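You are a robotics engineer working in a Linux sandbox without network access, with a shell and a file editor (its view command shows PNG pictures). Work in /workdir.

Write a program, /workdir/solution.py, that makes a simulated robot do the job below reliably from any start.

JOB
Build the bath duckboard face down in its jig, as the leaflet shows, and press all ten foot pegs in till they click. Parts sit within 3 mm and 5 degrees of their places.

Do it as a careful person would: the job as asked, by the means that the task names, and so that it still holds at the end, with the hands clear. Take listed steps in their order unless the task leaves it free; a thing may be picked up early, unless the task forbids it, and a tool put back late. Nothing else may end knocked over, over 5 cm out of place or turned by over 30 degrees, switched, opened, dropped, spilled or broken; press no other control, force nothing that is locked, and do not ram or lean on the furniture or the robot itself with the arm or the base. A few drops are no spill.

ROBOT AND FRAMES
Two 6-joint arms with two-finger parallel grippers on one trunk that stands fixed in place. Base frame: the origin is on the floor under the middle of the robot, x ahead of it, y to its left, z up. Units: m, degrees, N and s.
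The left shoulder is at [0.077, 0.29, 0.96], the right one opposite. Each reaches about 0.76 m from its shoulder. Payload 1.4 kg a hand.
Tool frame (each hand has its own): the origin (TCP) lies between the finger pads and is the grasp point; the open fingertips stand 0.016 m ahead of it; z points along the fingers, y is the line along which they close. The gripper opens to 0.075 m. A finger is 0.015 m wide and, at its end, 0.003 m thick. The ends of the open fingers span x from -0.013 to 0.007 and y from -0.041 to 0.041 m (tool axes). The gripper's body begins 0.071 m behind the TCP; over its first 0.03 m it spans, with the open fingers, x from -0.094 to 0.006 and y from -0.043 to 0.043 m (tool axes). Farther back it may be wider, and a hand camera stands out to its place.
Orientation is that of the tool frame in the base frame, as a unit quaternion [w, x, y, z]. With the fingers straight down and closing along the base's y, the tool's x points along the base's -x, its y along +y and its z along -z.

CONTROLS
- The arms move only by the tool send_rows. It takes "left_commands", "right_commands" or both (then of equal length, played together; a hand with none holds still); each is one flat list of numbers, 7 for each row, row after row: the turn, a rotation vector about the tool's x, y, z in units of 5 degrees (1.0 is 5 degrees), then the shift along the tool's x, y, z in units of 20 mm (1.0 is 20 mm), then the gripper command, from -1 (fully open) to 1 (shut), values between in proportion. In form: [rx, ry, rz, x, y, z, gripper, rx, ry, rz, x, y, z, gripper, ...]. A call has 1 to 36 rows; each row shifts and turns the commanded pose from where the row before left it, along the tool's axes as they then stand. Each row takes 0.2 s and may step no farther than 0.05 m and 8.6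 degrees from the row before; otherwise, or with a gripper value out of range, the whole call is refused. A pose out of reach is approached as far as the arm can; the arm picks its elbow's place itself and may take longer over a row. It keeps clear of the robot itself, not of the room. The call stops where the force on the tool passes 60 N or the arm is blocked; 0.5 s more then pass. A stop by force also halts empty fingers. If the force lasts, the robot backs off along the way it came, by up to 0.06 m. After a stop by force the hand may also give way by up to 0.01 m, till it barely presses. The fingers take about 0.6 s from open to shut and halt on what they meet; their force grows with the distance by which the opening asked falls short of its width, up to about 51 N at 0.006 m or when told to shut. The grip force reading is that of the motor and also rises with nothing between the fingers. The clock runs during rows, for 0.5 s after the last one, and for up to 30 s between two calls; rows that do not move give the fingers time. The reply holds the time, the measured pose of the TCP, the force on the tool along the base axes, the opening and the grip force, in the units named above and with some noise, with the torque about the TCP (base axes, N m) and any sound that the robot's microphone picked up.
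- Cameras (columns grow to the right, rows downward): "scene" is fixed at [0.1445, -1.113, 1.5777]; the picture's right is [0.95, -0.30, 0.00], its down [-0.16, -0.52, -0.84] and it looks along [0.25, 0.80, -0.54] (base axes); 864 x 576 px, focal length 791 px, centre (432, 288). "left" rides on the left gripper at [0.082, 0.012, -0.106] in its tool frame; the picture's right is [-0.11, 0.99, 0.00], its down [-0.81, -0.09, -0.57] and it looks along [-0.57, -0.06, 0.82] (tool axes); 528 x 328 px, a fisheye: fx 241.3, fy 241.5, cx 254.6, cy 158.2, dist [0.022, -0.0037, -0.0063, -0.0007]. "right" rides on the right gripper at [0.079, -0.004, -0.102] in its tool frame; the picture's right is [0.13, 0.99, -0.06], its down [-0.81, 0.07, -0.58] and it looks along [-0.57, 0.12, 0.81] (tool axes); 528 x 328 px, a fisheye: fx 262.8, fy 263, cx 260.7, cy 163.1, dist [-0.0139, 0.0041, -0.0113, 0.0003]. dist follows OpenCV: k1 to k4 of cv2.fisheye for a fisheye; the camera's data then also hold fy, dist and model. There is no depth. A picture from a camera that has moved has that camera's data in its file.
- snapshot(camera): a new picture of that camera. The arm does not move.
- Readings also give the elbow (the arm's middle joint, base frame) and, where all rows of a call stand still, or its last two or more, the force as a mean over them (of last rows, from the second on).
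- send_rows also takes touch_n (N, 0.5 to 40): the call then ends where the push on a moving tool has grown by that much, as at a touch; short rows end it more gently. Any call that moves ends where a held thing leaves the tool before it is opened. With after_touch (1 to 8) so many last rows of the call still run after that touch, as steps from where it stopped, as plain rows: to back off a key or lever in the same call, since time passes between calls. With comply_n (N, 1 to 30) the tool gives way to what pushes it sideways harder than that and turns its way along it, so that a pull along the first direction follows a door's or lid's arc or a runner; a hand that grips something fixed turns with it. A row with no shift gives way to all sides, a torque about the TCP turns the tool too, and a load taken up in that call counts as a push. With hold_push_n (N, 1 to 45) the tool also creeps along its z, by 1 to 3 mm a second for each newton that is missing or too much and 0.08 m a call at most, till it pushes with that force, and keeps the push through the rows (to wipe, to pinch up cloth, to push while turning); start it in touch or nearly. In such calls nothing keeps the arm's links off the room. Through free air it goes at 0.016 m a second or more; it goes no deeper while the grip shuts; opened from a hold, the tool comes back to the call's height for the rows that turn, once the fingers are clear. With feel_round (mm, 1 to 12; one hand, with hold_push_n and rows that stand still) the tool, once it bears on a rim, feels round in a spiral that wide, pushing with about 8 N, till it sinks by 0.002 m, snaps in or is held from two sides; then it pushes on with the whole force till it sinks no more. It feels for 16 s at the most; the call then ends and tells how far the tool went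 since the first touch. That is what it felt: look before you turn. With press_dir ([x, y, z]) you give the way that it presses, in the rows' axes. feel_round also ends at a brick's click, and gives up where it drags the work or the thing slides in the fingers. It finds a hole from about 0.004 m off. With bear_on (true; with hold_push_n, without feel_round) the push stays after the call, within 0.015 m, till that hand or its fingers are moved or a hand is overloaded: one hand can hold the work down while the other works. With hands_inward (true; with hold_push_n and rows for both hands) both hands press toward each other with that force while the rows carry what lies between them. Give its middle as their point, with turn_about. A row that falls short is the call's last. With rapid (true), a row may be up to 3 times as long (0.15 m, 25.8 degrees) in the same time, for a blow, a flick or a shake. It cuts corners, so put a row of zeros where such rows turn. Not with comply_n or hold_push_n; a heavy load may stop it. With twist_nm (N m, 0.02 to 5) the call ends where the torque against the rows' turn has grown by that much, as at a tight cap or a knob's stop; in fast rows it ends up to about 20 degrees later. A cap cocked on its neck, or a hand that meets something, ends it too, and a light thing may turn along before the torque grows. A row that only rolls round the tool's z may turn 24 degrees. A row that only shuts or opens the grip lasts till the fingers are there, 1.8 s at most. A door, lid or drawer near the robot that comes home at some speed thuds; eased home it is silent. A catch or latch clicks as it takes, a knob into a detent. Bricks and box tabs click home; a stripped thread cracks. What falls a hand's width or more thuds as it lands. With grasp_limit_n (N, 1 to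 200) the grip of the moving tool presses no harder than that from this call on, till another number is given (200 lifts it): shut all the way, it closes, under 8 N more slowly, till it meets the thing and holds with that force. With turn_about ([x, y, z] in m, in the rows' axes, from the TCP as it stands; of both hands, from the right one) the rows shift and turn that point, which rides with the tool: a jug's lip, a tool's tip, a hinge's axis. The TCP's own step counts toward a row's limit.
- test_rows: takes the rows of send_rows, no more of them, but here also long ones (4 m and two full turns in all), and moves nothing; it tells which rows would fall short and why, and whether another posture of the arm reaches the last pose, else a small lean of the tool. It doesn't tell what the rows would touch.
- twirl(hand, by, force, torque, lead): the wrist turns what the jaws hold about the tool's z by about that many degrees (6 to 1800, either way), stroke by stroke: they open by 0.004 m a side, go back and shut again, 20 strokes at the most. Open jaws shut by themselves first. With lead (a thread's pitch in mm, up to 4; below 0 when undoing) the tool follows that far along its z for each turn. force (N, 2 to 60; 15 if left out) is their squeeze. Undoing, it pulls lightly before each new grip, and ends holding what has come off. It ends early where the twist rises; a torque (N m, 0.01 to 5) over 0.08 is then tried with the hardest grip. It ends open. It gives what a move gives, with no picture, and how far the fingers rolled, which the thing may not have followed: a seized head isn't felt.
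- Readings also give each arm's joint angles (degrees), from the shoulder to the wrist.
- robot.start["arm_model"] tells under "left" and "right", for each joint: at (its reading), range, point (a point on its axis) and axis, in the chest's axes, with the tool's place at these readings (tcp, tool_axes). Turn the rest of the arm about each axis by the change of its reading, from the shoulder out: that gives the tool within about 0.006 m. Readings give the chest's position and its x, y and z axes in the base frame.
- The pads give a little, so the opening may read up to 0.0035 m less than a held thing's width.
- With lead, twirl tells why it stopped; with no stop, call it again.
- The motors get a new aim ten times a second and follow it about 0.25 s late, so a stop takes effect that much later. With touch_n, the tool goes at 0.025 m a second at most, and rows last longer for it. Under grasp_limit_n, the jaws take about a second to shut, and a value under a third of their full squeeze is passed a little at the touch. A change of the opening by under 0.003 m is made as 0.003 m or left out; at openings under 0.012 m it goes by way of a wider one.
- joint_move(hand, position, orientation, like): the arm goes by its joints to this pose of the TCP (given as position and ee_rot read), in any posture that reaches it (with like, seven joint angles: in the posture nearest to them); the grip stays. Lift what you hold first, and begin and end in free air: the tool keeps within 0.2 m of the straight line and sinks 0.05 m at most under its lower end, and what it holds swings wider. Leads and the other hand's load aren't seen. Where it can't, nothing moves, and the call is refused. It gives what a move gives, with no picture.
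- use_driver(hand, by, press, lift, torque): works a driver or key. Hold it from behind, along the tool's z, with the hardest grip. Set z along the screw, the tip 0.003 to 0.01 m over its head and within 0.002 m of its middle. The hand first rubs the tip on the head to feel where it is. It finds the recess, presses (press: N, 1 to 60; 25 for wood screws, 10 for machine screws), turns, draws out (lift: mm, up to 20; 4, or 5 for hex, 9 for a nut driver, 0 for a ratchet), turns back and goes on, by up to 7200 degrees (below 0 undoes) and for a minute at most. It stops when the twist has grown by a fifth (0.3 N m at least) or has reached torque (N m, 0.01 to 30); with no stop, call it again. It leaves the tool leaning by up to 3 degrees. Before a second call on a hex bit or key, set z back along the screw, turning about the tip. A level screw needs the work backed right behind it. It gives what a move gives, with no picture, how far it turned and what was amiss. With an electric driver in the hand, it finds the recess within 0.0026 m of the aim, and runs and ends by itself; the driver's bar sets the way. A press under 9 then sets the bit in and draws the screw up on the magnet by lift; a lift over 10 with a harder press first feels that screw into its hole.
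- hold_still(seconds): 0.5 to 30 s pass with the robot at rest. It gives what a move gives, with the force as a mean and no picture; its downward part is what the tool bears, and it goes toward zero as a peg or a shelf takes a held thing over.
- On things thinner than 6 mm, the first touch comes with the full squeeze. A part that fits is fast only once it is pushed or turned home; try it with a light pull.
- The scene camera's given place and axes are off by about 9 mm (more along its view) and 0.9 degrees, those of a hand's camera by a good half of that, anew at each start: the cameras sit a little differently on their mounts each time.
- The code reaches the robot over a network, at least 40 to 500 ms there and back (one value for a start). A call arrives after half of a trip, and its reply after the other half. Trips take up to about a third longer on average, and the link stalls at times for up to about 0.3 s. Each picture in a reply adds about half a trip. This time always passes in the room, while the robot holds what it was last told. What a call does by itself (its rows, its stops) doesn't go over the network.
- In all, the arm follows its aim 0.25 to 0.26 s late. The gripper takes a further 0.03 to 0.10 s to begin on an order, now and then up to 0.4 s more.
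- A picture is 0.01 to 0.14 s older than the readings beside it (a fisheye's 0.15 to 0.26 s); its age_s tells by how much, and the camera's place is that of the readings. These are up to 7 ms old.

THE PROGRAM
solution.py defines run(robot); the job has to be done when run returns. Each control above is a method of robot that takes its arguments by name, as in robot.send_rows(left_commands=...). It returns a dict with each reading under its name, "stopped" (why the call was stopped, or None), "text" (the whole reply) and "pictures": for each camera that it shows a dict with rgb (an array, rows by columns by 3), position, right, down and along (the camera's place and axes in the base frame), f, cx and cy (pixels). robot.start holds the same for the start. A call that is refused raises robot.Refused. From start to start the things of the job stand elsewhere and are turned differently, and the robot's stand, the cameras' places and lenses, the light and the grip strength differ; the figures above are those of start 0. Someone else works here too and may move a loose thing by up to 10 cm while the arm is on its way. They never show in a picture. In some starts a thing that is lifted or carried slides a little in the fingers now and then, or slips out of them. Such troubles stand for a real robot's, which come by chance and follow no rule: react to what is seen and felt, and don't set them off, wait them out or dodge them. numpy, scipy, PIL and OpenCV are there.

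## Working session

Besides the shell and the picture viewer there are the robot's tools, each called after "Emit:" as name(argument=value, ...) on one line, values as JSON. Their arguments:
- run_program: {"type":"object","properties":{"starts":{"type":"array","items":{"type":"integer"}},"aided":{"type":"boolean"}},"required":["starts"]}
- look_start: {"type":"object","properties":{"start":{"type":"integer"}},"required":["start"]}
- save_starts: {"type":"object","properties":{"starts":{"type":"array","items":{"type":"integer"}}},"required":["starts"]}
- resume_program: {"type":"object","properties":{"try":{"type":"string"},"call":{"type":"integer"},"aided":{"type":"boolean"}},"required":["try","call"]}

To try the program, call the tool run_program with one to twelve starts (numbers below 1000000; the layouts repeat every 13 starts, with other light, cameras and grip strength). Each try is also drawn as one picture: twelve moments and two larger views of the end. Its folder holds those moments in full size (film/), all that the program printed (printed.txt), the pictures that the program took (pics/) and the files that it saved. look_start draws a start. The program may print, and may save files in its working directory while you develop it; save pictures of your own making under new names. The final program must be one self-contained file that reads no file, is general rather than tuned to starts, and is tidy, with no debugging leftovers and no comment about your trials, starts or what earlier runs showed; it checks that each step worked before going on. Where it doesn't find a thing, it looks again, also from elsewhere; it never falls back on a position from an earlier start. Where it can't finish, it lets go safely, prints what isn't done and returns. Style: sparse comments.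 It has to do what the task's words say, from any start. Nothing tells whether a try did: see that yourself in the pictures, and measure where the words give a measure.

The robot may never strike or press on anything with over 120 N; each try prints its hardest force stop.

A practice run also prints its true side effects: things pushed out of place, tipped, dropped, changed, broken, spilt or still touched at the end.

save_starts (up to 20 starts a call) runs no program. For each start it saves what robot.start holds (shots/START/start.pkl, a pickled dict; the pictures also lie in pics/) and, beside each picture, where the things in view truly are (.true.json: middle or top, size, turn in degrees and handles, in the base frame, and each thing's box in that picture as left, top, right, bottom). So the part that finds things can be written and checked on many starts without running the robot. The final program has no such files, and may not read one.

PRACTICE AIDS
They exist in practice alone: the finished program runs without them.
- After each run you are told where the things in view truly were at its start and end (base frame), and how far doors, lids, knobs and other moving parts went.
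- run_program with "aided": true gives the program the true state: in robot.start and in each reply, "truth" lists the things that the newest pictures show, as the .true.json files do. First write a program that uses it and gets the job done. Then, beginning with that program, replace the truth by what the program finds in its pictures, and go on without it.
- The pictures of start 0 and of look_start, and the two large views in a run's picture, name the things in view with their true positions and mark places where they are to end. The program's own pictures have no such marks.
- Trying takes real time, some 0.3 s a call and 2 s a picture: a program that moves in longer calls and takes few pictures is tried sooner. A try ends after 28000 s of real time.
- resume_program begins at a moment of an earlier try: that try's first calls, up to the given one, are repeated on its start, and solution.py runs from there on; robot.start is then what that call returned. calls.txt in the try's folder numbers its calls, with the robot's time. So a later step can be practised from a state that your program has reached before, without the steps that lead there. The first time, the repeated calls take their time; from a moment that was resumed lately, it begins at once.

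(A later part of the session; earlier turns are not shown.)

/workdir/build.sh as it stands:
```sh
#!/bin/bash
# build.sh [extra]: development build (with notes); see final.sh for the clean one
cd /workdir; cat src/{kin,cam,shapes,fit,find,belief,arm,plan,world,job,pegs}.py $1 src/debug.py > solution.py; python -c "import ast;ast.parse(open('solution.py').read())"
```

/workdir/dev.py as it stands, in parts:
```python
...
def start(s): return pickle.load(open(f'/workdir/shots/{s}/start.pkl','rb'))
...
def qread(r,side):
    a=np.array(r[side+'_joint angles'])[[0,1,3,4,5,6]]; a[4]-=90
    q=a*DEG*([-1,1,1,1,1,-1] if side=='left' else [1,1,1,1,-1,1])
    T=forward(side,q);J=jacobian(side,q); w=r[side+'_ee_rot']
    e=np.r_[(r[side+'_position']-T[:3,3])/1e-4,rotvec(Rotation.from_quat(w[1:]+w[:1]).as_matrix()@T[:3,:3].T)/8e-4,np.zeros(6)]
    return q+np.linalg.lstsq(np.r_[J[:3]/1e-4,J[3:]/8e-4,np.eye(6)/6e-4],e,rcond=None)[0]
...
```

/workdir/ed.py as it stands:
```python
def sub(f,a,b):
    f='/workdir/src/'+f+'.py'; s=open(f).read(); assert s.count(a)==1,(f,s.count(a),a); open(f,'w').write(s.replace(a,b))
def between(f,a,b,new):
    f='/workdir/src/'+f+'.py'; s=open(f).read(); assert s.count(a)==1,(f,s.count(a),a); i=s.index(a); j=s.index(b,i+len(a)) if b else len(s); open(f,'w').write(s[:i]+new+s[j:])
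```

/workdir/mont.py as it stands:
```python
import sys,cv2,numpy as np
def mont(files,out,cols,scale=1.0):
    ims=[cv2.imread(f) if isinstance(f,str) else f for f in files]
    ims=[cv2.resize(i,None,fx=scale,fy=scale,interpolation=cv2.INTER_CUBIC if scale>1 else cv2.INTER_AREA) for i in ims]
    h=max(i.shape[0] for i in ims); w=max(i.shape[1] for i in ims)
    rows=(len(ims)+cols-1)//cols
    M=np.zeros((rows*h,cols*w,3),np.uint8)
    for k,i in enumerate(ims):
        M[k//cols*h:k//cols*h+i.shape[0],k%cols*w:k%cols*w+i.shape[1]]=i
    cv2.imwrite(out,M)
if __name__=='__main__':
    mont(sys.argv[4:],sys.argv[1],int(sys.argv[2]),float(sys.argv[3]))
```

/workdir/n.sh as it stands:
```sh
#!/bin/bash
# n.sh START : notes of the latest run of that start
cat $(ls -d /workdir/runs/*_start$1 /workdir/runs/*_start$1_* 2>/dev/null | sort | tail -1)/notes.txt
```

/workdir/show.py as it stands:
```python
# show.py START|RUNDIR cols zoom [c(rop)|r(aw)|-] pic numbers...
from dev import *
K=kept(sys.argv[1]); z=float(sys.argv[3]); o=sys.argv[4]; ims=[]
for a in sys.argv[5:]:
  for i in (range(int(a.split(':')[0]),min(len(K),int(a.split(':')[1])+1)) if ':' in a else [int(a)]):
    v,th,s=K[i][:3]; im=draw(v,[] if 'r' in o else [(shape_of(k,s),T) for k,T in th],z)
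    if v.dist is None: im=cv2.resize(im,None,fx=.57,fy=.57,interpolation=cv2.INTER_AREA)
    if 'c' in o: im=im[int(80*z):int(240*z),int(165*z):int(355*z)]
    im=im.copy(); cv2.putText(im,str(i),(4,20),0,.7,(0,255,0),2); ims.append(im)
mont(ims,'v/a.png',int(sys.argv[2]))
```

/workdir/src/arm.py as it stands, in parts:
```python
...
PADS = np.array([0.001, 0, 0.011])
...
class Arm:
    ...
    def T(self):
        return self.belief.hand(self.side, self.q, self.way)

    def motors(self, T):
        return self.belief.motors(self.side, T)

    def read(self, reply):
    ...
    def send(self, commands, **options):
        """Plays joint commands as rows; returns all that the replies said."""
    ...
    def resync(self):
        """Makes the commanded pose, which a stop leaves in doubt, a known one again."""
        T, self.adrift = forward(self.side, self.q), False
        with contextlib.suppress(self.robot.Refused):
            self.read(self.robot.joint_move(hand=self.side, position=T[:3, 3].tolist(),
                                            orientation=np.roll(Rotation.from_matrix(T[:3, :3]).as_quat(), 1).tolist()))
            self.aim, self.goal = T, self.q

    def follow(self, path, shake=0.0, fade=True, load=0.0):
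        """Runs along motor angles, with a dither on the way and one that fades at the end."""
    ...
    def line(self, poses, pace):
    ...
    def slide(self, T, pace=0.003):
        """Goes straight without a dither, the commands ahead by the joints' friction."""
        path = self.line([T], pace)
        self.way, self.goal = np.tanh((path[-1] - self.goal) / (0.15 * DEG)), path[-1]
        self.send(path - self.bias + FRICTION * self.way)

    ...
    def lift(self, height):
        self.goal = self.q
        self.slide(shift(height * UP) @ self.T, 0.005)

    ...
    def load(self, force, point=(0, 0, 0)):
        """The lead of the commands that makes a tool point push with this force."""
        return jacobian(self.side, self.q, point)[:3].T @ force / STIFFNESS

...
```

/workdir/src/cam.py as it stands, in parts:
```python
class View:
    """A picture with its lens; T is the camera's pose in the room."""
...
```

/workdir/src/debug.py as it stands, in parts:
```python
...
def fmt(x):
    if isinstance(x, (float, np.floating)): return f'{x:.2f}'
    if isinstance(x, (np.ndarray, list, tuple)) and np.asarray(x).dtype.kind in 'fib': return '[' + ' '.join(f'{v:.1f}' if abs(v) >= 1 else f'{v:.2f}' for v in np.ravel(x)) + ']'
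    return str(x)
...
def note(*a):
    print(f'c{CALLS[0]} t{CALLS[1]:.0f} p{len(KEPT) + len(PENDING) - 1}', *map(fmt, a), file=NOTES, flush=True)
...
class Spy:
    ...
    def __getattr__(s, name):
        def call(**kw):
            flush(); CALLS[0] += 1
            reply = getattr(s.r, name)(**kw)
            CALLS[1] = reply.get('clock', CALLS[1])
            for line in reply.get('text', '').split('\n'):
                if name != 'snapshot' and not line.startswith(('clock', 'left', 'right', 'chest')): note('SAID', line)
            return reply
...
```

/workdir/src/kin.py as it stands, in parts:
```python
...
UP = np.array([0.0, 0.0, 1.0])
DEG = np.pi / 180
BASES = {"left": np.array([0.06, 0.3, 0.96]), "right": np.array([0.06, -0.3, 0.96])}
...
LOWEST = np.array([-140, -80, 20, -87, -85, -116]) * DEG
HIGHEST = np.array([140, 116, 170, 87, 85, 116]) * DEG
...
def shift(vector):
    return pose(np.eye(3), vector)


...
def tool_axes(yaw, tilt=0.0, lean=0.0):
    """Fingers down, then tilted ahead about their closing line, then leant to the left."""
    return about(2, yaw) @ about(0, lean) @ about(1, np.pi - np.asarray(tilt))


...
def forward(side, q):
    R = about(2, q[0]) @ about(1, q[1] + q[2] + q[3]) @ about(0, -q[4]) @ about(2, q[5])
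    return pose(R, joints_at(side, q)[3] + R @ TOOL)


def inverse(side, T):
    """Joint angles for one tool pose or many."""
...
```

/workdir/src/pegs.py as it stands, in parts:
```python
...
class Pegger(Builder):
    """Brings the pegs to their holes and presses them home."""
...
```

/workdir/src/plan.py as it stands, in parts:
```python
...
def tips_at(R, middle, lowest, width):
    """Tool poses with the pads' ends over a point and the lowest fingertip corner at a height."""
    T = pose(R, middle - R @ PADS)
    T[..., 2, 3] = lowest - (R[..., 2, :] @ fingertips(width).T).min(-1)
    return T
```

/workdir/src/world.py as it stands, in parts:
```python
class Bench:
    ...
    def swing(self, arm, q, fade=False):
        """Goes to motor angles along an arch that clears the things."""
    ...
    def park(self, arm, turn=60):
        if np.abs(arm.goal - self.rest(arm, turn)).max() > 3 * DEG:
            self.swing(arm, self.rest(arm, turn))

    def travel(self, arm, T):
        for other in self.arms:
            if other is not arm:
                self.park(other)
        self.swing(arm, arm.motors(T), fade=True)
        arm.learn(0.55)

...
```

```bash
cd /workdir
./n.sh 11 | awk '{c=substr($1,2)+0} c>=387 && c<=433' | cut -c1-165; python show.py 11 3 1 - 97 98 99 100 106 107
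```

```text
c387 t1088 p97 CHECKPOINT peg8
c387 t1088 p97 routes [11.5 14.2]
c387 t1088 p97 HOP L [613.4 -258.1 749.6] right tilt 19.80 lean 8.00 open 32.00 lay-by
c390 t1104 p97   jig right 0.00 0 [0.00 0.00 0.00 0.00 0.00 0.00] 0.00
c390 t1104 p98   refit peg 0.82 46 [-0.44 3.4 0.00 4.5 -3.0 0.92]
c392 t1110 p98 at grasp [-3.1 0.06 1.1 -2.7 15.9 -11.5] dz 13.88
c393 t1112 p98 closed 0.00
c393 t1112 p98 FAILED the fingers did not close on the peg 0.00
c397 t1122 p98   jig right 0.00 0 [0.00 0.00 0.00 0.00 0.00 0.00] 0.00
c397 t1122 p99   refit block 1.00 14 [0.00 -0.00 0.11 -0.48 0.93 -0.01]
c397 t1122 p99 found peg L [612.3 -254.7 747.9] [-0.02 1.00 -0.02] 0.85 47
c397 t1122 p99 routes [14.7 10.0]
c397 t1122 p99 HOP L [612.4 -259.7 748.0] right tilt -33.46 lean 16.00 open 32.00 8
c399 t1134 p99   jig right 0.00 0 [0.00 0.00 0.00 0.00 0.00 0.00] 0.00
c399 t1134 p100   refit peg 0.81 38 [0.43 -1.9 0.00 1.9 -0.09 -0.51]
c401 t1140 p100 at grasp [-2.4 -0.79 -2.0 5.2 17.3 -10.6] dz 15.96
c402 t1142 p100 closed 0.00
c402 t1142 p100 FAILED the fingers did not close on the peg 0.00
c406 t1152 p100   jig right 0.00 0 [0.00 0.00 0.00 0.00 0.00 0.00] 0.00
c406 t1152 p101   refit block 1.00 13 [0.00 0.00 -0.02 -0.40 1.5 -0.02]
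c406 t1152 p101 found peg L [596.9 -253.6 748.5] [-0.01 1.00 -0.03] 0.79 44
c406 t1152 p101 routes [15.3 15.9]
c406 t1152 p101 HOP L [589.7 -157.7 750.6] right tilt 20.00 lean 0.00 open 46.00 lay-by
c408 t1165 p101   jig right 0.76 34 [0.10 -0.00 0.17 0.11 1.7 -0.21] 0.76
c408 t1165 p102   refit peg 0.80 33 [1.2 0.18 -0.00 -0.45 -0.10 1.4]
c410 t1170 p102 at grasp [0.45 -1.8 0.63 -43.2 -2.3 -49.5] dz 61.33
c411 t1173 p102 closed 0.00
c411 t1173 p102 FAILED the fingers did not close on the peg 0.00
c415 t1178 p102   jig right 0.57 47 [0.08 0.03 0.20 -0.46 2.1 -0.50] 1.36
c415 t1178 p103   refit block 1.00 13 [0.01 -0.00 0.09 -0.60 3.5 0.04]
c415 t1178 p103 found peg L [590.9 -159.6 747.8] [0.29 -0.96 -0.01] 0.98 45
c415 t1178 p103 routes [15.2 14.7]
c415 t1178 p103 HOP L [589.4 -154.8 747.9] right tilt -33.46 lean -16.00 open 32.00 4
c417 t1188 p103   jig right 0.67 48 [-0.11 -0.05 0.22 0.19 0.79 0.27] 0.88
c417 t1188 p104   refit peg 0.96 47 [0.18 -0.09 -0.00 0.31 1.4 -0.21]
c419 t1190 p104 at grasp [-16.0 -32.5 62.1 64.4 -33.4 -47.0] dz 81.71
c420 t1191 p104 closed 0.00
c420 t1191 p104 FAILED the fingers did not close on the peg 0.00
c424 t1202 p104   jig right 0.77 74 [-0.03 -0.12 0.12 1.3 0.95 0.69] 0.82
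c424 t1202 p105   refit block 0.96 23 [0.02 -0.03 0.52 0.24 4.5 0.11]
c424 t1202 p105 routes [17.0]
c424 t1202 p105 HOP L [596.9 -258.6 748.6] right tilt 19.80 lean -8.00 open 46.00 lay-by
c427 t1218 p105   jig right 0.00 0 [0.00 0.00 0.00 0.00 0.00 0.00] 0.00
c427 t1218 p106   refit peg 0.89 39 [-0.43 -2.5 -0.00 0.43 -0.36 -1.6]
c429 t1225 p106 SAID stops so far: 1
c429 t1225 p106 SAID stopped in row 8 (right hand): the arm was blocked; the commanded pose is now the measured one
c429 t1225 p106 STOP stopped in row 8 (right hand): the arm was blocked; the commanded pose is now the measured one
c429 t1225 p106 FAILED stopped in row 8 (right hand): the arm was blocked; the commanded pose is now the measured one 46.10
c430 t1226 p106 SAID stops so far: 1
c431 t1227 p106 SAID stops so far: 1
c432 t1228 p106 SAID stops so far: 1
c433 t1236 p106 SAID stops so far: 1
```

View /workdir/v/a.png

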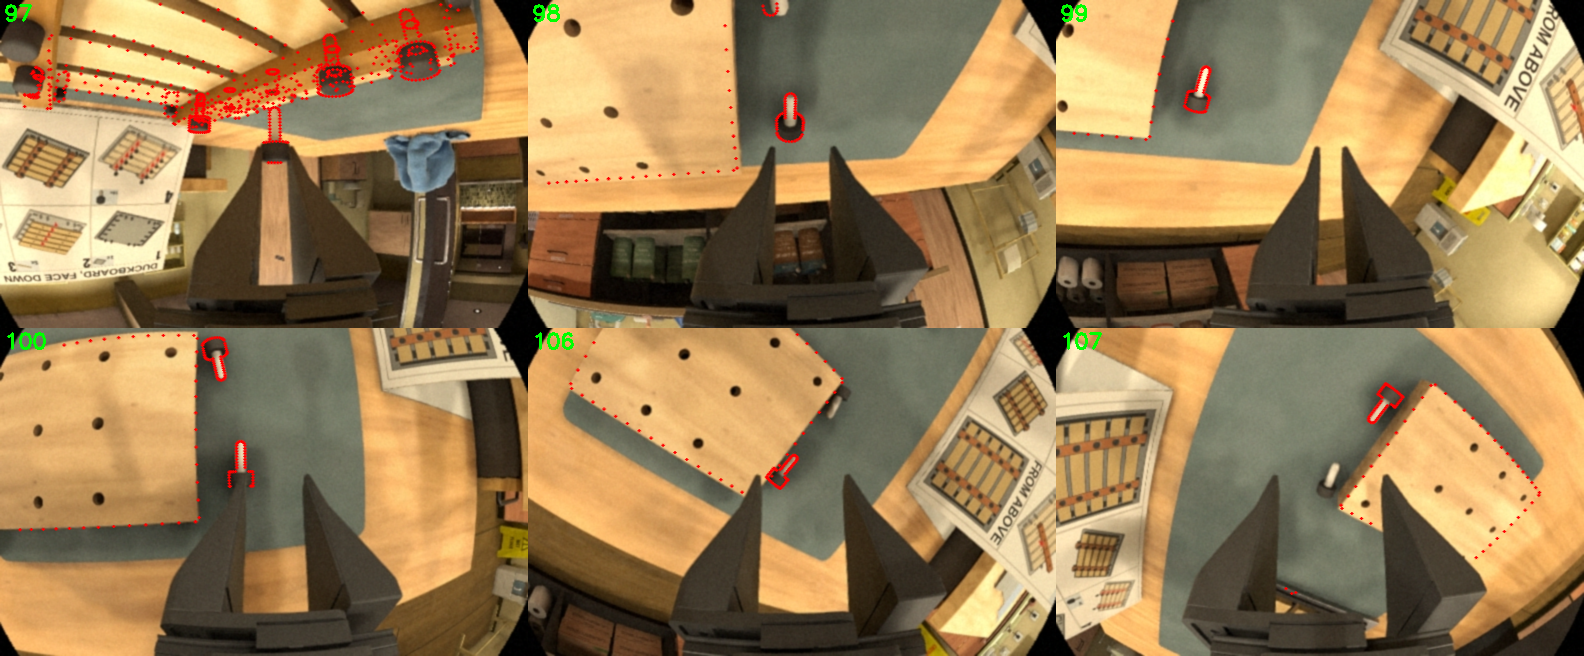

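```bash
cd /workdir && cat > t24.py <<'E'
from dev import *
def qof(st,side,meta):
    T0=forward(side,qread(st,side)); m=inv(T0)@View(st['pictures'][side]).T
    meta=dict(meta); meta['rgb']=np.zeros((8,8,3)); return inverse(side,View(meta).T@inv(m))
if __name__=='__main__':
  st=start(11)
  print([(k,v) for k,v in st['arm_model']['right'].items() if k not in('tcp','tool_axes')])
  d='runs/023_start11'
  files=[f for f in sorted(glob.glob(d+'/pics/*.json'),key=lambda f:int(f.split('/')[-1].split('_')[0])) if '/000_' not in f and 'true' not in f]
  for i in range(97,116):
    f=files[i+1]; side=f.split('_')[-1][:-5]
    if side!='scene': q=qof(st,side,json.load(open(f))); print(i,f.split('/')[-1],np.round(q/DEG),forward(side,q)[:3,3])
E
python t24.py; sed -n 386,430p runs/023_start11/calls.txt | tr '\n' ';'
```

```text
[('at', [-31.4, 4.75, 0.0, 98.46, 76.75, 90.81, -31.18]), ('range', [[-148.0, 173.0], [-88.0, 118.0], [0.0, 0.0], [2.0, 175.0], [-88.0, 88.0], [2.0, 178.0], [-118.0, 118.0]]), ('point', [[0.06, -0.3, -0.0409], [0.0771, -0.3104, 0.0], [0.0771, -0.3104, 0.0], [0.0957, -0.3218, 0.2631], [0.311, -0.4532, 0.2655], [0.3448, -0.4738, 0.1915], [0.3108, -0.4537, 0.1562]]), ('axis', [[0.0, 0.0, 1.0], [0.521, 0.8536, 0.0], [0.0, 0.0, 0.0], [0.521, 0.8536, 0.0], [0.521, 0.8536, 0.0], [-0.8536, 0.521, -0.0007], [-0.0068, -0.0125, -0.9999]]), ('slides', [False, False, False, False, False, False, False])]
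97 438_right.json [  6.  74.  30.  67. -18.  91.] [ 0.6221 -0.2503  0.7856]
98 446_right.json [-2. 74. 26. 54. 13. 65.] [ 0.6714 -0.2434  0.8383]
99 448_right.json [-11.  83.  26.  63.  39.  79.] [ 0.6253 -0.268   0.7951]
100 455_right.json [-2. 71. 28. 52. 14. 64.] [ 0.6751 -0.2481  0.8571]
101 457_right.json [12. 72. 28. 58.  3.  3.] [ 0.6171 -0.1693  0.8187]
102 464_right.json [ 14.  71.  25.  64.   2. -25.] [ 0.614  -0.1706  0.847 ]
103 467_right.json [ 14.  75.  18.  68.   2. -25.] [ 0.6095 -0.1715  0.837 ]
104 474_right.json [  0.  69.  24.  77.  43. -72.] [ 0.6004 -0.2125  0.8818]
105 477_right.json [-5. 74. 26. 76. 24. 45.] [ 0.5759 -0.2447  0.8369]
106 485_right.json [  15.   73.   26.   76.   -2. -104.] [ 0.6084 -0.1986  0.821 ]
107 489_right.json [ 8. 74. 26. 62. -2.  7.] [ 0.6114 -0.2211  0.8037]
108 497_right.json [  13.   73.   25.   77.    0. -104.] [ 0.6121 -0.2139  0.8247]
109 500_right.json [ 6. 73. 26. 62.  0.  4.] [ 0.6168 -0.2345  0.8178]
110 508_right.json [  7.  74.  19.  65.  -0. -11.] [ 0.626  -0.2359  0.8385]
111 510_right.json [  7.  74.  19.  65.  -0. -11.] [ 0.6259 -0.2359  0.8386]
112 513_right.json [ 7. 75. 16. 67. -0. -7.] [ 0.6261 -0.2338  0.8414]
113 521_right.json [  21.   75.   26.   76.    1. -113.] [ 0.5964 -0.1381  0.8049]
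114 524_right.json [ 13.  71.  26.  76.   6. -11.] [ 0.5517 -0.1736  0.8317]
115 531_right.json [ 18.  68.  24.  75.   4. -47.] [ 0.5798 -0.1545  0.8721]
386 1086.9 s send_rows;387 1088.5 s send_rows;388 1102.9 s send_rows;389 1104.2 s send_rows;390 1104.4 s snapshot;391 1107.8 s send_rows;392 1110.0 s send_rows;393 1111.8 s send_rows;394 1113.1 s send_rows;395 1116.3 s send_rows;396 1121.8 s send_rows;397 1122.0 s snapshot;398 1134.3 s send_rows;399 1134.4 s snapshot;400 1137.8 s send_rows;401 1140.1 s send_rows;402 1141.9 s send_rows;403 1143.1 s send_rows;404 1146.3 s send_rows;405 1151.6 s send_rows;406 1151.7 s snapshot;407 1164.7 s send_rows;408 1164.8 s snapshot;409 1168.3 s send_rows;410 1170.5 s send_rows;411 1172.8 s send_rows;412 1174.0 s send_rows;413 1175.6 s send_rows;414 1177.8 s send_rows;415 1178.1 s snapshot;416 1187.6 s send_rows;417 1187.7 s snapshot;418 1188.8 s send_rows;419 1189.6 s send_rows;420 1191.4 s send_rows;421 1192.7 s send_rows;422 1195.7 s send_rows;423 1202.2 s send_rows;424 1202.3 s snapshot;425 1217.2 s send_rows;426 1218.5 s send_rows;427 1218.6 s snapshot;428 1222.0 s send_rows;429 1224.8 s send_rows;430 1225.8 s send_rows;
```

```bash
cd /workdir && cat > src/x14.py <<'E'
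def run(robot):
    job = Pegger(robot); arm = job.arms[1]
    def odd(t): return [l for l in t.split('\n') if not l.startswith(('clock', 'left_', 'right_', 'chest'))]
    def go(q, tag, fade=True):
        q = np.array(q) * DEG; t0 = arm.reply['clock']
        try: said = arm.follow(np.linspace(arm.goal, q, 2 + int(np.abs(q - arm.goal).max() / (4 * DEG)))[1:], fade=fade)
        except Failure as e: said = str(e)
        print(tag, fmt(q / DEG), fmt((arm.q - q) / DEG), round(arm.reply['clock'] - t0, 1), odd(said))
    HIGHEST[3:] += 8 * DEG; LOWEST[2] = 5 * DEG
    go([10, 55, 40, 60, 0, 0], 'ref')
    for q2 in (32, 28, 26, 24, 22, 19): go([10, 60, q2, 60, 0, 0], 'elbow')
    go([10, 55, 40, 60, 0, 0], 'ref'); arm.resync(); go([10, 55, 40, 60, 0, 0], 'ref')
    for q5 in (110, 116, 120): go([10, 55, 40, 60, 0, q5], 'roll')
    go([10, 55, 40, 60, 0, 0], 'ref'); arm.resync()
    for q3 in (82, 86, 89): go([10, 45, 45, q3, 0, 0], 'wrist')
    go([10, 55, 40, 60, 0, 0], 'ref'); arm.resync()
    for q in ([-30, 0, 95, 80, 0, 0], [36, 60, 35, 56, 18, 96], [-30, 0, 95, 80, 0, 0], [23, 45, 52, 72, 0, 0], [27, 60, 33, 77, 0, 13]):
        job.swing(arm, np.array(q) * DEG, True); p = [arm.reply['right_position']]
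        p.append(robot.snapshot(camera='right')['right_position'])
        for k in range(2): p.append(robot.hold_still(seconds=0.5)['right_position'])
        print('still', fmt((np.diff(p, axis=0) * 1000)))
E
./build.sh src/x14.py
```

```text
(no output)
```

Emit:
run_program(starts=[11])

```text
start 11: the program ran to its end; ended at 80 s after 24 calls; force stops 0; side effects: none; picture: runs/024_start11/film.png
truly, at the start (base frame, m): duckboard jig middle [0.513, 0.11, 0.754], turned -90.0 degrees; cypress slat middle [0.521, 0.273, 0.746], turned 178.0 degrees; cypress slat middle [0.449, 0.328, 0.746], turned 3.0 degrees; cypress slat middle [0.503, 0.381, 0.746], turned -177.0 degrees; cypress slat middle [0.494, 0.437, 0.746], turned -174.0 degrees; cypress slat middle [0.498, 0.492, 0.746], turned -177.0 degrees; notched batten middle [0.469, -0.082, 0.748], turned -78.0 degrees; notched batten middle [0.34, 0.07, 0.74], turned 23.0 degrees; foot peg middle [0.437, -0.18, 0.758], turned -90.0 degrees; foot peg middle [0.439, -0.223, 0.758], turned -69.0 degrees; foot peg middle [0.441, -0.267, 0.758], turned 131.0 degrees; foot peg middle [0.48, -0.178, 0.758], turned -31.0 degrees; foot peg middle [0.482, -0.221, 0.758], turned -50.0 degrees; foot peg middle [0.484, -0.265, 0.758], turned 131.0 degrees; foot peg middle [0.632, -0.178, 0.747], turned -160.0 degrees; foot peg middle [0.654, -0.128, 0.747], turned 144.0 degrees
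truly, at the end (base frame, m): duckboard jig middle [0.513, 0.11, 0.754], turned -90.0 degrees; cypress slat middle [0.521, 0.273, 0.746], turned 178.0 degrees; cypress slat middle [0.449, 0.328, 0.746], turned 3.0 degrees; cypress slat middle [0.503, 0.381, 0.746], turned -177.0 degrees; cypress slat middle [0.494, 0.437, 0.746], turned -174.0 degrees; cypress slat middle [0.498, 0.492, 0.746], turned -177.0 degrees; notched batten middle [0.469, -0.082, 0.748], turned -78.0 degrees; notched batten middle [0.34, 0.07, 0.74], turned 23.0 degrees; foot peg middle [0.437, -0.18, 0.758], turned -90.0 degrees; foot peg middle [0.439, -0.223, 0.758], turned -69.0 degrees; foot peg middle [0.441, -0.267, 0.758], turned 131.0 degrees; foot peg middle [0.48, -0.178, 0.758], turned -31.0 degrees; foot peg middle [0.482, -0.221, 0.758], turned -50.0 degrees; foot peg middle [0.484, -0.265, 0.758], turned 131.0 degrees; foot peg middle [0.632, -0.178, 0.747], turned -160.0 degrees; foot peg middle [0.654, -0.128, 0.747], turned 144.0 degrees
 of: [120.0, -120.0]"]
elbow [10.0 60.0 24.0 60.0 0.00 0.00] [0.07 -0.68 0.92 -0.28 -0.01 0.01] 3.0 ["right joints allow a turn about the tool's z of: [120.0, -120.0]"]
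elbow [10.0 60.0 22.0 60.0 0.00 0.00] [-0.06 -1.1 2.7 -1.4 0.01 -0.06] 3.0 ["right joints allow a turn about the tool's z of: [120.0, -120.0]"]
elbow [10.0 60.0 19.0 60.0 0.00 0.00] [0.01 -3.1 7.6 -4.2 0.10 0.00] 3.2 ["right joints allow a turn about the tool's z of: [120.0, -120.0]"]
ref [10.0 55.0 40.0 60.0 0.00 0.00] [-0.04 -0.60 1.5 -0.88 -0.03 -0.13] 4.0 ["right joints allow a turn about the tool's z of: [120.0, -120.0]"]
ref [10.0 55.0 40.0 60.0 0.00 0.00] [0.01 0.61 0.80 -0.61 -0.01 0.01] 3.0 ["right joints allow a turn about the tool's z of: [120.0, -120.0]"]
roll [10.0 55.0 40.0 60.0 0.00 110.0] [-0.09 0.09 0.61 -0.18 0.18 0.02] 9.1 ["right joints allow a turn about the tool's z of: [0.0, -20.0]", "right joints allow a turn about the tool's z of: [0.0, -20.0]"]
roll [10.0 55.0 40.0 60.0 0.00 116.0] [0.07 -0.32 0.59 -0.40 -0.09 0.17] 3.2 ["right joints allow a turn about the tool's z of: [0.0, -20.0]"]
roll [10.0 55.0 40.0 60.0 0.00 120.0] [-0.11 0.34 0.11 -0.21 0.27 -2.4] 3.3 ["right joints allow a turn about the tool's z of: [0.0, -20.0]"]
ref [10.0 55.0 40.0 60.0 0.00 0.00] [-0.18 -0.38 1.8 -1.1 0.29 -2.4] 9.5 ["right joints allow a turn about the tool's z of: [120.0, -110.0]", "right joints allow a turn about the tool's z of: [120.0, -120.0]"]
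wrist [10.0 45.0 45.0 82.0 0.00 0.00] [0.03 0.41 -0.00 -0.12 0.12 -0.20] 4.1 ["right joints allow a turn about the tool's z of: [120.0, -120.0]"]
wrist [10.0 45.0 45.0 86.0 0.00 0.00] [-0.02 -0.07 0.38 -0.14 0.06 -0.22] 3.2 ["right joints allow a turn about the tool's z of: [120.0, -120.0]"]
wrist [10.0 45.0 45.0 89.0 0.00 0.00] [-0.10 -0.32 2.0 -2.1 0.10 -0.20] 1.0 ['right hand out of reach, approached as far as the arm can: row 2 (row 2: joint 4 at its end (1 is at the shoulder); short by 0.008 m and 3.0 degrees)', "right joints allow a turn about the tool's z of: [120.0, -120.0]"]
ref [10.0 55.0 40.0 60.0 0.00 0.00] [0.07 -0.73 3.4 -1.8 0.08 -0.00] 4.7 ["right joints allow a turn about the tool's z of: [120.0, -120.0]"]
Traceback (most recent call last):
  File "solution.py", line 1783, in run
    try: inner(Spy(robot))
         ~~~~~^^^^^^^^^^^^
  File "solution.py", line 1722, in run
    p.append(robot.snapshot(camera='right')['right_position'])
             ~~~~~~~~~~~~~~~~~~~~~~~~~~~~~~^^^^^^^^^^^^^^^^^^
KeyError: 'right_position'
```

```bash
cd /workdir
cat > src/x14.py <<'E'
def run(robot):
    job = Pegger(robot); arm = job.arms[1]
    def odd(t): return [l[:150] for l in t.split('\n') if not l.startswith(('clock', 'left_', 'right_', 'chest', 'right joints', 'left joints', 'stops'))]
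    for q in ([-60, 0, 95, 80, 0, 0], [63, 60, 33.6, 60, -22, -97], [36, 62, 35, 56, 18, 96], [-60, 0, 95, 80, 0, 0], [23, 45, 52, 72, 0, 0], [27, 62, 33, 77, 0, 13]):
        job.swing(arm, np.array(q) * DEG, True); p = [(forward('right', arm.q) @ job.belief.mounts['right'])[:3, 3]]
        for k in range(3):
            p.append(robot.snapshot(camera='right')['pictures']['right']['position'])
            if k: robot.hold_still(seconds=0.5)
        note('still', np.diff(p, axis=0) * 1000)
    job.belief.x[5:] = 0
    for side, spot, tilt in ((1, [0.513, 0.11, 0.752], 40), (0, [0.46, 0.15, 0.752], 15), (0, [0.46, 0.15, 0.752], 55)):
        arm = job.arms[side]; spot = np.array(spot); S = arm.side
        P = tips_at(tool_axes(np.arctan2(*(spot - BASES[S])[1::-1]), tilt * DEG), spot, spot[2], 0)
        def state(tag): note(tag, (arm.T - P)[:3, 3] * 1000, arm.reply[S + '_force'], 'gap', norm((arm.aim - forward(S, arm.q))[:3, 3]) * 1000, (inverse(S, arm.aim) - arm.q)[1:4] / DEG, odd(arm.reply['text']))
        for mode in ('slow', 'fast', 'builtin'):
            arm.opening = 0; job.travel(arm, shift(0.03 * UP) @ P); arm.slide(shift(-0.012 * UP) @ P); T = arm.T; state(mode + ' touch')
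            g, lead = arm.motors(T), arm.load(-UP, PADS)
            try:
                if mode == 'slow':
                    for f in range(20, 75, 6): arm.send([g + (f - 3) * lead, g + f * lead]); state(f)
                elif mode == 'fast':
                    arm.send([g + 20 * lead]); arm.send([g + 60 * lead]); state(60)
                else:
                    for k in range(3):
                        arm.read(robot.send_rows(**{S + '_commands': [0, 0, 0, 0, 0, 0, 1] * 30}, hold_push_n=42, bear_on=True, press_dir=(-T[2, :3]).tolist())); state(k)
            except Failure: state('stopped')
            except robot.Refused as e: note('refused', e)
            with contextlib.suppress(Failure): arm.lift(0.03)
            state('lifted')
            with contextlib.suppress(Failure): arm.lift(0.03)
            arm.resync()
        job.park(arm)
E
python - <<'E'
from ed import *
sub('debug',"not line.startswith(('clock', 'left', 'right', 'chest'))","not line.startswith(('clock', 'left_', 'right_', 'chest', 'left joints', 'right joints', 'stops so'))")
E
./build.sh src/x14.py
```

```text
(no output)
```

Emit:
run_program(starts=[11])

```text
start 11: the program ran to its end; ended at 308 s after 123 calls; force stops 4, the hardest at 64 N; side effects: none; picture: runs/025_start11/film.png
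truly, at the start (base frame, m): duckboard jig middle [0.513, 0.11, 0.754], turned -90.0 degrees; cypress slat middle [0.521, 0.273, 0.746], turned 178.0 degrees; cypress slat middle [0.449, 0.328, 0.746], turned 3.0 degrees; cypress slat middle [0.503, 0.381, 0.746], turned -177.0 degrees; cypress slat middle [0.494, 0.437, 0.746], turned -174.0 degrees; cypress slat middle [0.498, 0.492, 0.746], turned -177.0 degrees; notched batten middle [0.469, -0.082, 0.748], turned -78.0 degrees; notched batten middle [0.34, 0.07, 0.74], turned 23.0 degrees; foot peg middle [0.437, -0.18, 0.758], turned -90.0 degrees; foot peg middle [0.439, -0.223, 0.758], turned -69.0 degrees; foot peg middle [0.441, -0.267, 0.758], turned 131.0 degrees; foot peg middle [0.48, -0.178, 0.758], turned -31.0 degrees; foot peg middle [0.482, -0.221, 0.758], turned -50.0 degrees; foot peg middle [0.484, -0.265, 0.758], turned 131.0 degrees; foot peg middle [0.632, -0.178, 0.747], turned -160.0 degrees; foot peg middle [0.654, -0.128, 0.747], turned 144.0 degrees
truly, at the end (base frame, m): duckboard jig middle [0.516, 0.11, 0.754], turned -90.0 degrees; cypress slat middle [0.521, 0.273, 0.746], turned 178.0 degrees; cypress slat middle [0.45, 0.328, 0.746], turned 3.0 degrees; cypress slat middle [0.503, 0.381, 0.746], turned -177.0 degrees; cypress slat middle [0.494, 0.437, 0.746], turned -174.0 degrees; cypress slat middle [0.498, 0.492, 0.746], turned -177.0 degrees; notched batten middle [0.469, -0.082, 0.748], turned -78.0 degrees; notched batten middle [0.34, 0.07, 0.74], turned 23.0 degrees; foot peg middle [0.437, -0.18, 0.758], turned -90.0 degrees; foot peg middle [0.44, -0.223, 0.758], turned -69.0 degrees; foot peg middle [0.442, -0.267, 0.758], turned 131.0 degrees; foot peg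 middle [0.48, -0.178, 0.758], turned -13.0 degrees; foot peg middle [0.482, -0.221, 0.758], turned -50.0 degrees; foot peg middle [0.484, -0.265, 0.758], turned 131.0 degrees; foot peg middle [0.632, -0.177, 0.747], turned 147.0 degrees; foot peg middle [0.655, -0.128, 0.747], turned 89.0 degrees
```

```bash
cd /workdir && ./n.sh 11 | grep -v -E "SAID|STOP" | cut -d' ' -f2,4- | cut -c1-230
```

```text
t8 still [-0.06 0.14 -0.11 0.00 0.00 0.00 0.00 0.00 0.00]
t20 still [0.31 -0.11 0.20 0.00 0.00 0.00 0.00 0.00 0.00]
t35 still [-0.11 -0.05 0.26 0.00 -0.10 0.20 0.00 0.00 0.00]
t48 still [-0.24 0.10 -0.03 0.00 0.00 0.00 0.00 0.00 0.00]
t60 still [-0.21 0.53 0.13 0.00 -0.40 0.00 0.00 0.00 -0.10]
t67 still [-0.09 -0.21 0.12 0.00 0.00 0.00 0.00 0.00 0.00]
t83 slow touch [28.9 -196.3 -12.4] [0.00 -1.3 2.3] gap 201.60 [17.1 -30.7 12.8] []
t85 20 [-19.4 -265.8 -15.5] [13.4 18.4 12.4] gap 96.59 [15.2 -26.5 38.8] []
t86 26 [-22.9 -263.7 -21.5] [9.1 11.1 21.5] gap 116.07 [16.0 -26.1 43.5] []
t88 stopped [-11.8 -253.0 -3.7] [-3.9 -0.30 5.6] gap 0.00 [0.00 -0.00 0.00] ['stopped in row 2 (right hand): the arm was blocked (hand on something outside); the commanded pose is now the measured one']
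t90 lifted [-26.4 -254.8 1.8] [-0.20 0.00 -3.5] gap 29.27 [-2.4 1.2 -5.0] []
t103 fast touch [-1.4 5.9 -2.6] [-2.7 -3.5 4.5] gap 21.82 [1.9 0.60 -0.96] []
t106 stopped [-8.5 -1.9 -8.5] [-9.4 -9.0 2.1] gap 0.00 [0.00 0.00 -0.00] ['stopped in row 6 (right hand): the force on the tool passed its limit at 60 N (the readings are from after the stop); the commanded pose is now the me']
t109 lifted [-8.8 1.3 -0.76] [-5.2 -6.3 -1.1] gap 35.52 [-6.2 6.6 -5.9] []
t119 builtin touch [-0.03 3.6 -2.5] [-3.9 -3.7 4.2] gap 19.24 [1.7 0.33 -0.50] []
t126 0 [40.6 41.5 -7.7] [-5.3 -5.1 11.7] gap 62.91 [-5.3 3.9 17.5] []
t132 1 [56.7 51.2 -19.2] [-14.0 -10.8 37.6] gap 79.98 [-12.7 17.0 11.1] []
t139 2 [63.4 55.3 -23.7] [-15.8 -12.3 44.5] gap 87.82 [-16.6 24.5 7.2] []
t140 lifted [72.4 60.8 -3.7] [-14.7 -13.6 6.1] gap 0.00 [-0.00 0.00 0.00] ['right hand out of reach, approached as far as the arm can: row 2 (row 2: the arm is stretched; short by 0.047 m and 8.0 degrees)', 'stopped in row 2 (righ
t165 slow touch [-4.3 -2.8 -3.0] [-2.3 -0.60 7.8] gap 18.03 [2.3 0.21 -2.3] []
t166 20 [-6.6 -4.6 -5.6] [1.0 -0.70 17.1] gap 67.00 [5.4 3.3 1.0] []
t167 26 [-9.1 -3.7 -7.9] [3.1 -0.20 23.7] gap 83.88 [7.0 3.8 1.5] []
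t168 32 [-10.5 -3.3 -10.7] [3.4 -0.20 29.3] gap 101.15 [8.4 4.8 1.9] []
t169 38 [-12.6 -3.3 -14.1] [3.7 -0.40 33.4] gap 117.47 [9.7 5.7 2.2] []
t170 44 [-13.1 -3.1 -15.2] [5.7 -0.30 39.0] gap 136.20 [11.3 6.6 2.7] []
t172 50 [-14.2 -3.3 -16.3] [6.2 -1.3 43.9] gap 154.23 [12.9 7.5 2.9] []
t173 56 [-14.9 -3.2 -17.6] [7.5 -2.4 49.4] gap 172.19 [14.5 8.4 3.4] []
t174 62 [-15.7 -3.7 -18.9] [8.0 -1.4 56.4] gap 189.91 [16.1 9.3 3.9] []
t175 stopped [-6.1 -3.6 -5.0] [-2.8 1.2 5.4] gap 0.00 [0.00 0.00 0.00] ['stopped in row 2 (left hand): the force on the tool passed its limit at 60 N (the readings are from after the stop); the commanded pose is now the mea']
t177 lifted [-11.4 -0.17 10.0] [2.3 -1.1 -4.0] gap 28.15 [-3.2 -0.70 0.26] []
t186 fast touch [1.5 2.1 -3.1] [-2.7 1.8 7.5] gap 16.44 [1.8 0.97 -2.2] []
t188 60 [-7.3 4.9 -18.4] [9.7 -5.0 53.1] gap 188.27 [15.7 9.2 4.1] []
t192 lifted [-5.7 5.5 11.2] [-1.8 0.50 -3.2] gap 11.83 [-1.2 -0.60 0.60] []
t201 builtin touch [1.1 0.47 -2.8] [-0.70 0.00 6.4] gap 16.59 [2.1 0.56 -1.8] []
t208 0 [-0.22 0.73 -13.7] [-13.7 4.1 43.0] gap 5.77 [-0.73 3.0 -3.6] []
t214 1 [0.13 0.49 -14.3] [-13.8 5.0 45.4] gap 5.49 [-0.92 3.2 -3.7] []
t221 2 [0.61 0.64 -14.1] [-12.1 4.5 43.9] gap 5.88 [-0.93 3.3 -3.8] []
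t223 lifted [3.3 0.27 -6.7] [-4.6 1.0 26.3] gap 33.49 [-4.5 -0.40 3.0] []
t246 slow touch [13.8 -4.5 4.3] [-2.3 0.60 5.2] gap 22.79 [1.9 -0.25 2.3] []
t247 20 [10.3 -4.4 -2.4] [-0.10 -0.90 12.7] gap 114.87 [4.5 3.2 13.4] []
t248 26 [8.3 -3.6 -4.1] [1.9 0.40 19.2] gap 147.68 [5.8 3.7 17.9] []
t249 32 [3.3 -3.3 -9.5] [-0.60 1.0 21.1] gap 175.59 [6.8 4.2 22.4] []
t251 stopped [12.3 -4.2 4.0] [-4.3 2.3 6.7] gap 0.00 [-0.00 0.00 0.00] ['stopped in row 2 (left hand): the arm was blocked (hand on something outside); the commanded pose is now the measured one']
t253 lifted [6.9 -2.7 20.3] [2.2 0.10 -5.6] gap 19.54 [-1.6 1.2 -3.8] []
t262 fast touch [14.4 -5.7 4.0] [-2.8 1.7 7.9] gap 23.66 [1.5 0.09 2.7] []
t265 stopped [-0.69 2.2 2.8] [1.0 2.1 4.1] gap 0.00 [-0.00 0.00 0.00] ['stopped in row 5 (left hand): the arm was blocked (hand on something outside); the commanded pose is now the measured one']
t267 lifted [-7.2 3.0 16.9] [2.0 -0.80 -4.9] gap 21.36 [-1.8 2.0 -5.3] []
t277 builtin touch [14.0 -5.1 4.2] [-1.9 0.90 5.6] gap 22.85 [1.5 -0.11 2.8] []
t283 0 [23.8 -9.3 -4.3] [-13.3 5.6 46.9] gap 25.56 [-3.7 1.0 10.3] []
t290 1 [23.8 -9.4 -4.3] [-11.6 5.4 47.1] gap 25.58 [-3.7 1.1 10.3] []
t297 2 [23.8 -9.1 -4.3] [-12.7 5.6 47.9] gap 25.53 [-3.7 1.0 10.3] []
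t298 lifted [27.1 -9.4 4.2] [-1.7 0.10 5.9] gap 0.00 [-0.00 0.00 0.00] ['stopped in row 2 (left hand): the force on the tool passed its limit at 64 N (the readings are from after the stop); the commanded pose is now the mea']
t308 real 456.97 cpu 0.70
```

```bash
cd /workdir && ./n.sh 11 | grep SAID | head -5 | cut -c1-220; f(){ awk -v a=$2 -v b=$3 '{c=substr($1,2)+0} c>=a && c<=b' runs/023_start$1/notes.txt | grep -E "push|eased|try|deeper|hold|put|HOP|SAID" | cut -d' ' -f4- | cut -c1-130; }; f 1 171 193; f 1 311 333; f 1 375 393; f 5 278 373
```

```text
c8 t17 p-1 SAID right hand out of reach, approached as far as the arm can: row 1 (row 1: the arm would meet the other arm; short by 0.043 m and 8.0 degrees)
c46 t88 p-1 SAID stopped in row 2 (right hand): the arm was blocked (hand on something outside); the commanded pose is now the measured one
c53 t106 p-1 SAID stopped in row 6 (right hand): the force on the tool passed its limit at 60 N (the readings are from after the stop); the commanded pose is now the measured one
c62 t140 p-1 SAID right hand out of reach, approached as far as the arm can: row 2 (row 2: the arm is stretched; short by 0.047 m and 8.0 degrees)
c62 t140 p-1 SAID stopped in row 2 (right hand): the force on the tool passed its limit at 60 N (the readings are from after the stop); the commanded pose is now the measured one
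hold [2.4 0.00 15.3] 19.76
put 0.00 tilt 19.76 lean 0.00 q [32.5 53.2 68.3 37.5 0.21 -0.93]
hold [1.5 0.18 15.9] 22.77
put 0.00 tilt 22.77 lean 0.00 q [32.6 49.9 75.1 30.9 0.03 -0.92]
hold [1.6 0.05 16.0] 23.66
try [0.00 0.00] [1.0 0.00] above [-2.4 -0.83 7.3] landed [-0.38 -0.75 -4.9]
deeper [-2.0 -0.93 -9.7]
push 12 [-1.2 -0.76 8.6] [-2.0 -0.40 9.7] 0
push 16 [-1.9 -0.39 0.33] [-3.5 -2.4 13.2] 0
push 20 [-2.1 -0.74 -0.98] [-1.0 -0.30 19.7] 0
push 24 [-2.6 -0.99 -2.2] [-2.4 -1.9 23.8] 0
push 28 [-5.6 -2.7 -8.0] [-1.4 -2.2 27.1] 0
push 32 [-6.8 -3.8 -10.8] [-2.9 -2.0 28.3] 0
SAID heard: snap
push 36 [-7.1 -4.1 -16.3] [-0.10 -1.1 32.4] 1
push 40 [-7.3 -4.8 -17.1] [0.20 -0.20 35.9] 2
eased [0.87 -0.23 -1.5]
HOP U [456.7 -280.4 774.4] right tilt 20.00 lean 0.00 open 32.00 6
hold [5.2 0.00 16.9] 47.74
put 0.00 tilt 47.74 lean 0.00 q [23.8 54.2 77.7 -1.1 0.35 0.87]
hold [5.2 0.00 16.9] 47.74
put 0.00 tilt 47.74 lean 0.00 q [23.8 54.0 78.4 -1.6 0.33 0.90]
hold [5.2 0.00 16.9] 47.74
try [0.00 0.00] [1.0 0.00] above [-0.56 0.66 7.1] landed [-0.52 0.42 -5.5]
deeper [-1.7 2.0 -9.1]
push 12 [-4.4 1.1 3.5] [-4.0 -3.0 10.1] 0
push 16 [-5.0 1.2 0.80] [-5.1 -2.6 17.1] 0
push 20 [-6.1 1.1 -2.3] [-11.9 -5.5 23.0] 0
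push 24 [-8.4 0.73 -6.5] [-3.7 -2.6 25.1] 0
push 28 [-9.8 -1.3 -13.7] [-11.7 -5.4 29.2] 0
push 32 [-10.1 -0.02 -13.9] [-5.7 -2.6 28.2] 0
push 36 [-9.8 -0.28 -14.1] [-8.5 -4.1 28.9] 0
push 40 [-9.6 0.27 -14.7] [-9.9 -4.7 28.5] 0
SAID heard: snap
push 44 [-8.5 -0.45 -18.7] [-8.0 -3.6 25.3] 1
eased [-0.44 1.7 1.2]
hold [6.5 0.00 14.2] 53.46
put 0.01 tilt 53.46 lean 0.00 q [-25.5 61.4 68.2 -1.2 -16.0 10.0]
hold [6.5 0.00 14.2] 53.46
put 0.01 tilt 53.46 lean 0.00 q [-25.5 61.5 68.1 -1.1 -16.1 10.1]
hold [6.2 0.09 14.0] 54.45
try [0.00 0.00] [1.0 0.00] above [-2.4 0.16 5.5] landed [-1.0 -0.80 -5.4]
deeper [-1.7 1.1 -9.1]
push 12 [-1.7 1.5 2.6] [-2.1 0.60 11.4] 0
push 16 [-2.3 1.7 -0.34] [-11.1 4.9 18.3] 0
SAID heard: snap
push 20 [-3.4 2.8 -7.2] [-10.9 5.4 21.1] 1
push 24 [-4.1 3.0 -9.0] [-9.3 4.7 25.3] 2
eased [-0.18 0.27 0.88]
hold [3.8 0.00 14.5] 30.17
put 0.00 tilt 30.17 lean 0.00 q [-9.3 13.8 137.4 -4.4 0.73 4.4]
hold [4.2 -0.03 14.5] 32.44
put 0.00 tilt 32.44 lean 0.00 q [-9.1 12.7 140.0 -8.1 0.60 4.5]
hold [4.3 -0.10 14.6] 32.90
try [0.00 0.00] [1.0 0.00] above [-0.06 0.85 8.5] landed [-0.91 -0.52 -7.4]
deeper [-2.3 -1.1 -9.3]
push 12 [-2.5 -2.1 3.9] [-1.3 0.80 7.3] 0
push 16 [-3.2 -2.6 0.94] [-3.3 0.40 15.8] 0
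SAID heard: snap
push 20 [-3.2 -2.5 -4.9] [-0.80 0.00 16.5] 1
push 24 [-4.0 -2.3 -6.2] [-4.4 0.00 19.9] 2
eased [0.26 -1.6 -1.3]
HOP U [523.4 -158.8 780.3] right tilt 40.00 lean 0.00 open 32.00 3
hold [5.3 0.00 13.9] 43.16
put 0.00 tilt 43.16 lean 0.00 q [46.3 60.0 64.0 12.6 0.41 4.0]
hold [4.4 -0.27 12.5] 44.37
put 0.33 tilt 44.37 lean 0.00 q [45.2 59.5 65.9 9.8 4.9 -0.04]
hold [4.3 -0.25 12.6] 43.68
try [0.00 0.00] [1.0 0.00] above [-1.4 0.30 6.2] landed [2.1 1.3 -1.4]
try [-0.50 -0.50] [1.0 0.75] above [-0.45 -1.7 7.3] landed [-2.4 -1.5 -5.9]
deeper [-2.2 -1.6 -9.5]
push 12 [-1.6 -3.1 2.5] [-3.0 -4.0 10.7] 0
push 16 [-1.2 -2.8 -0.51] [-6.8 -7.6 17.7] 0
push 20 [-1.5 -1.9 -4.1] [-8.3 -8.2 21.6] 0
push 24 [-3.3 -2.8 -8.4] [-4.4 -4.4 26.4] 0
push 28 [-3.6 -4.8 -16.7] [-6.2 -6.4 27.7] 0
push 32 [-4.0 -4.3 -17.3] [-5.2 -5.9 28.2] 0
push 36 [-3.2 -4.8 -17.3] [-1.2 -2.7 29.0] 0
push 40 [-3.9 -4.2 -18.6] [-5.9 -8.1 27.8] 0
push 44 [-3.9 -4.0 -18.5] [-3.8 -4.3 26.5] 0
eased [1.2 1.3 0.38]
HOP U [486.0 155.6 794.4] left tilt 15.00 lean 0.00 open 32.00 3
hold [-0.48 0.00 12.4] 12.54
push 12 [0.44 1.6 -1.4] [-3.6 1.9 10.3] 0
push 16 [0.26 1.1 -2.2] [1.0 -0.80 14.8] 0
push 20 [-1.1 0.38 -3.5] [-3.7 1.2 18.7] 0
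push 24 [-1.5 1.8 -4.7] [-5.9 3.0 21.7] 0
push 28 [-3.5 0.75 -6.7] [-2.5 0.60 25.4] 0
push 32 [-5.7 1.2 -11.9] [0.20 0.90 28.5] 0
push 36 [-6.0 1.8 -12.6] [-2.1 0.80 30.5] 0
push 40 [-7.0 1.8 -13.4] [-4.2 2.6 35.3] 0
push 44 [-7.6 1.2 -14.2] [-3.9 1.3 38.0] 0
eased [1.2 2.4 0.85]
HOP U [485.8 156.2 793.4] left tilt 15.00 lean 0.00 open 32.00 3
hold [0.31 0.00 13.7] 12.17
push 12 [-0.66 0.23 -1.2] [-2.3 0.70 11.4] 0
SAID heard: snap
push 16 [-1.4 -0.19 -4.0] [-6.0 2.0 13.8] 1
push 20 [-1.5 0.34 -4.9] [-3.2 1.0 17.7] 2
eased [0.78 1.1 -0.37]
```

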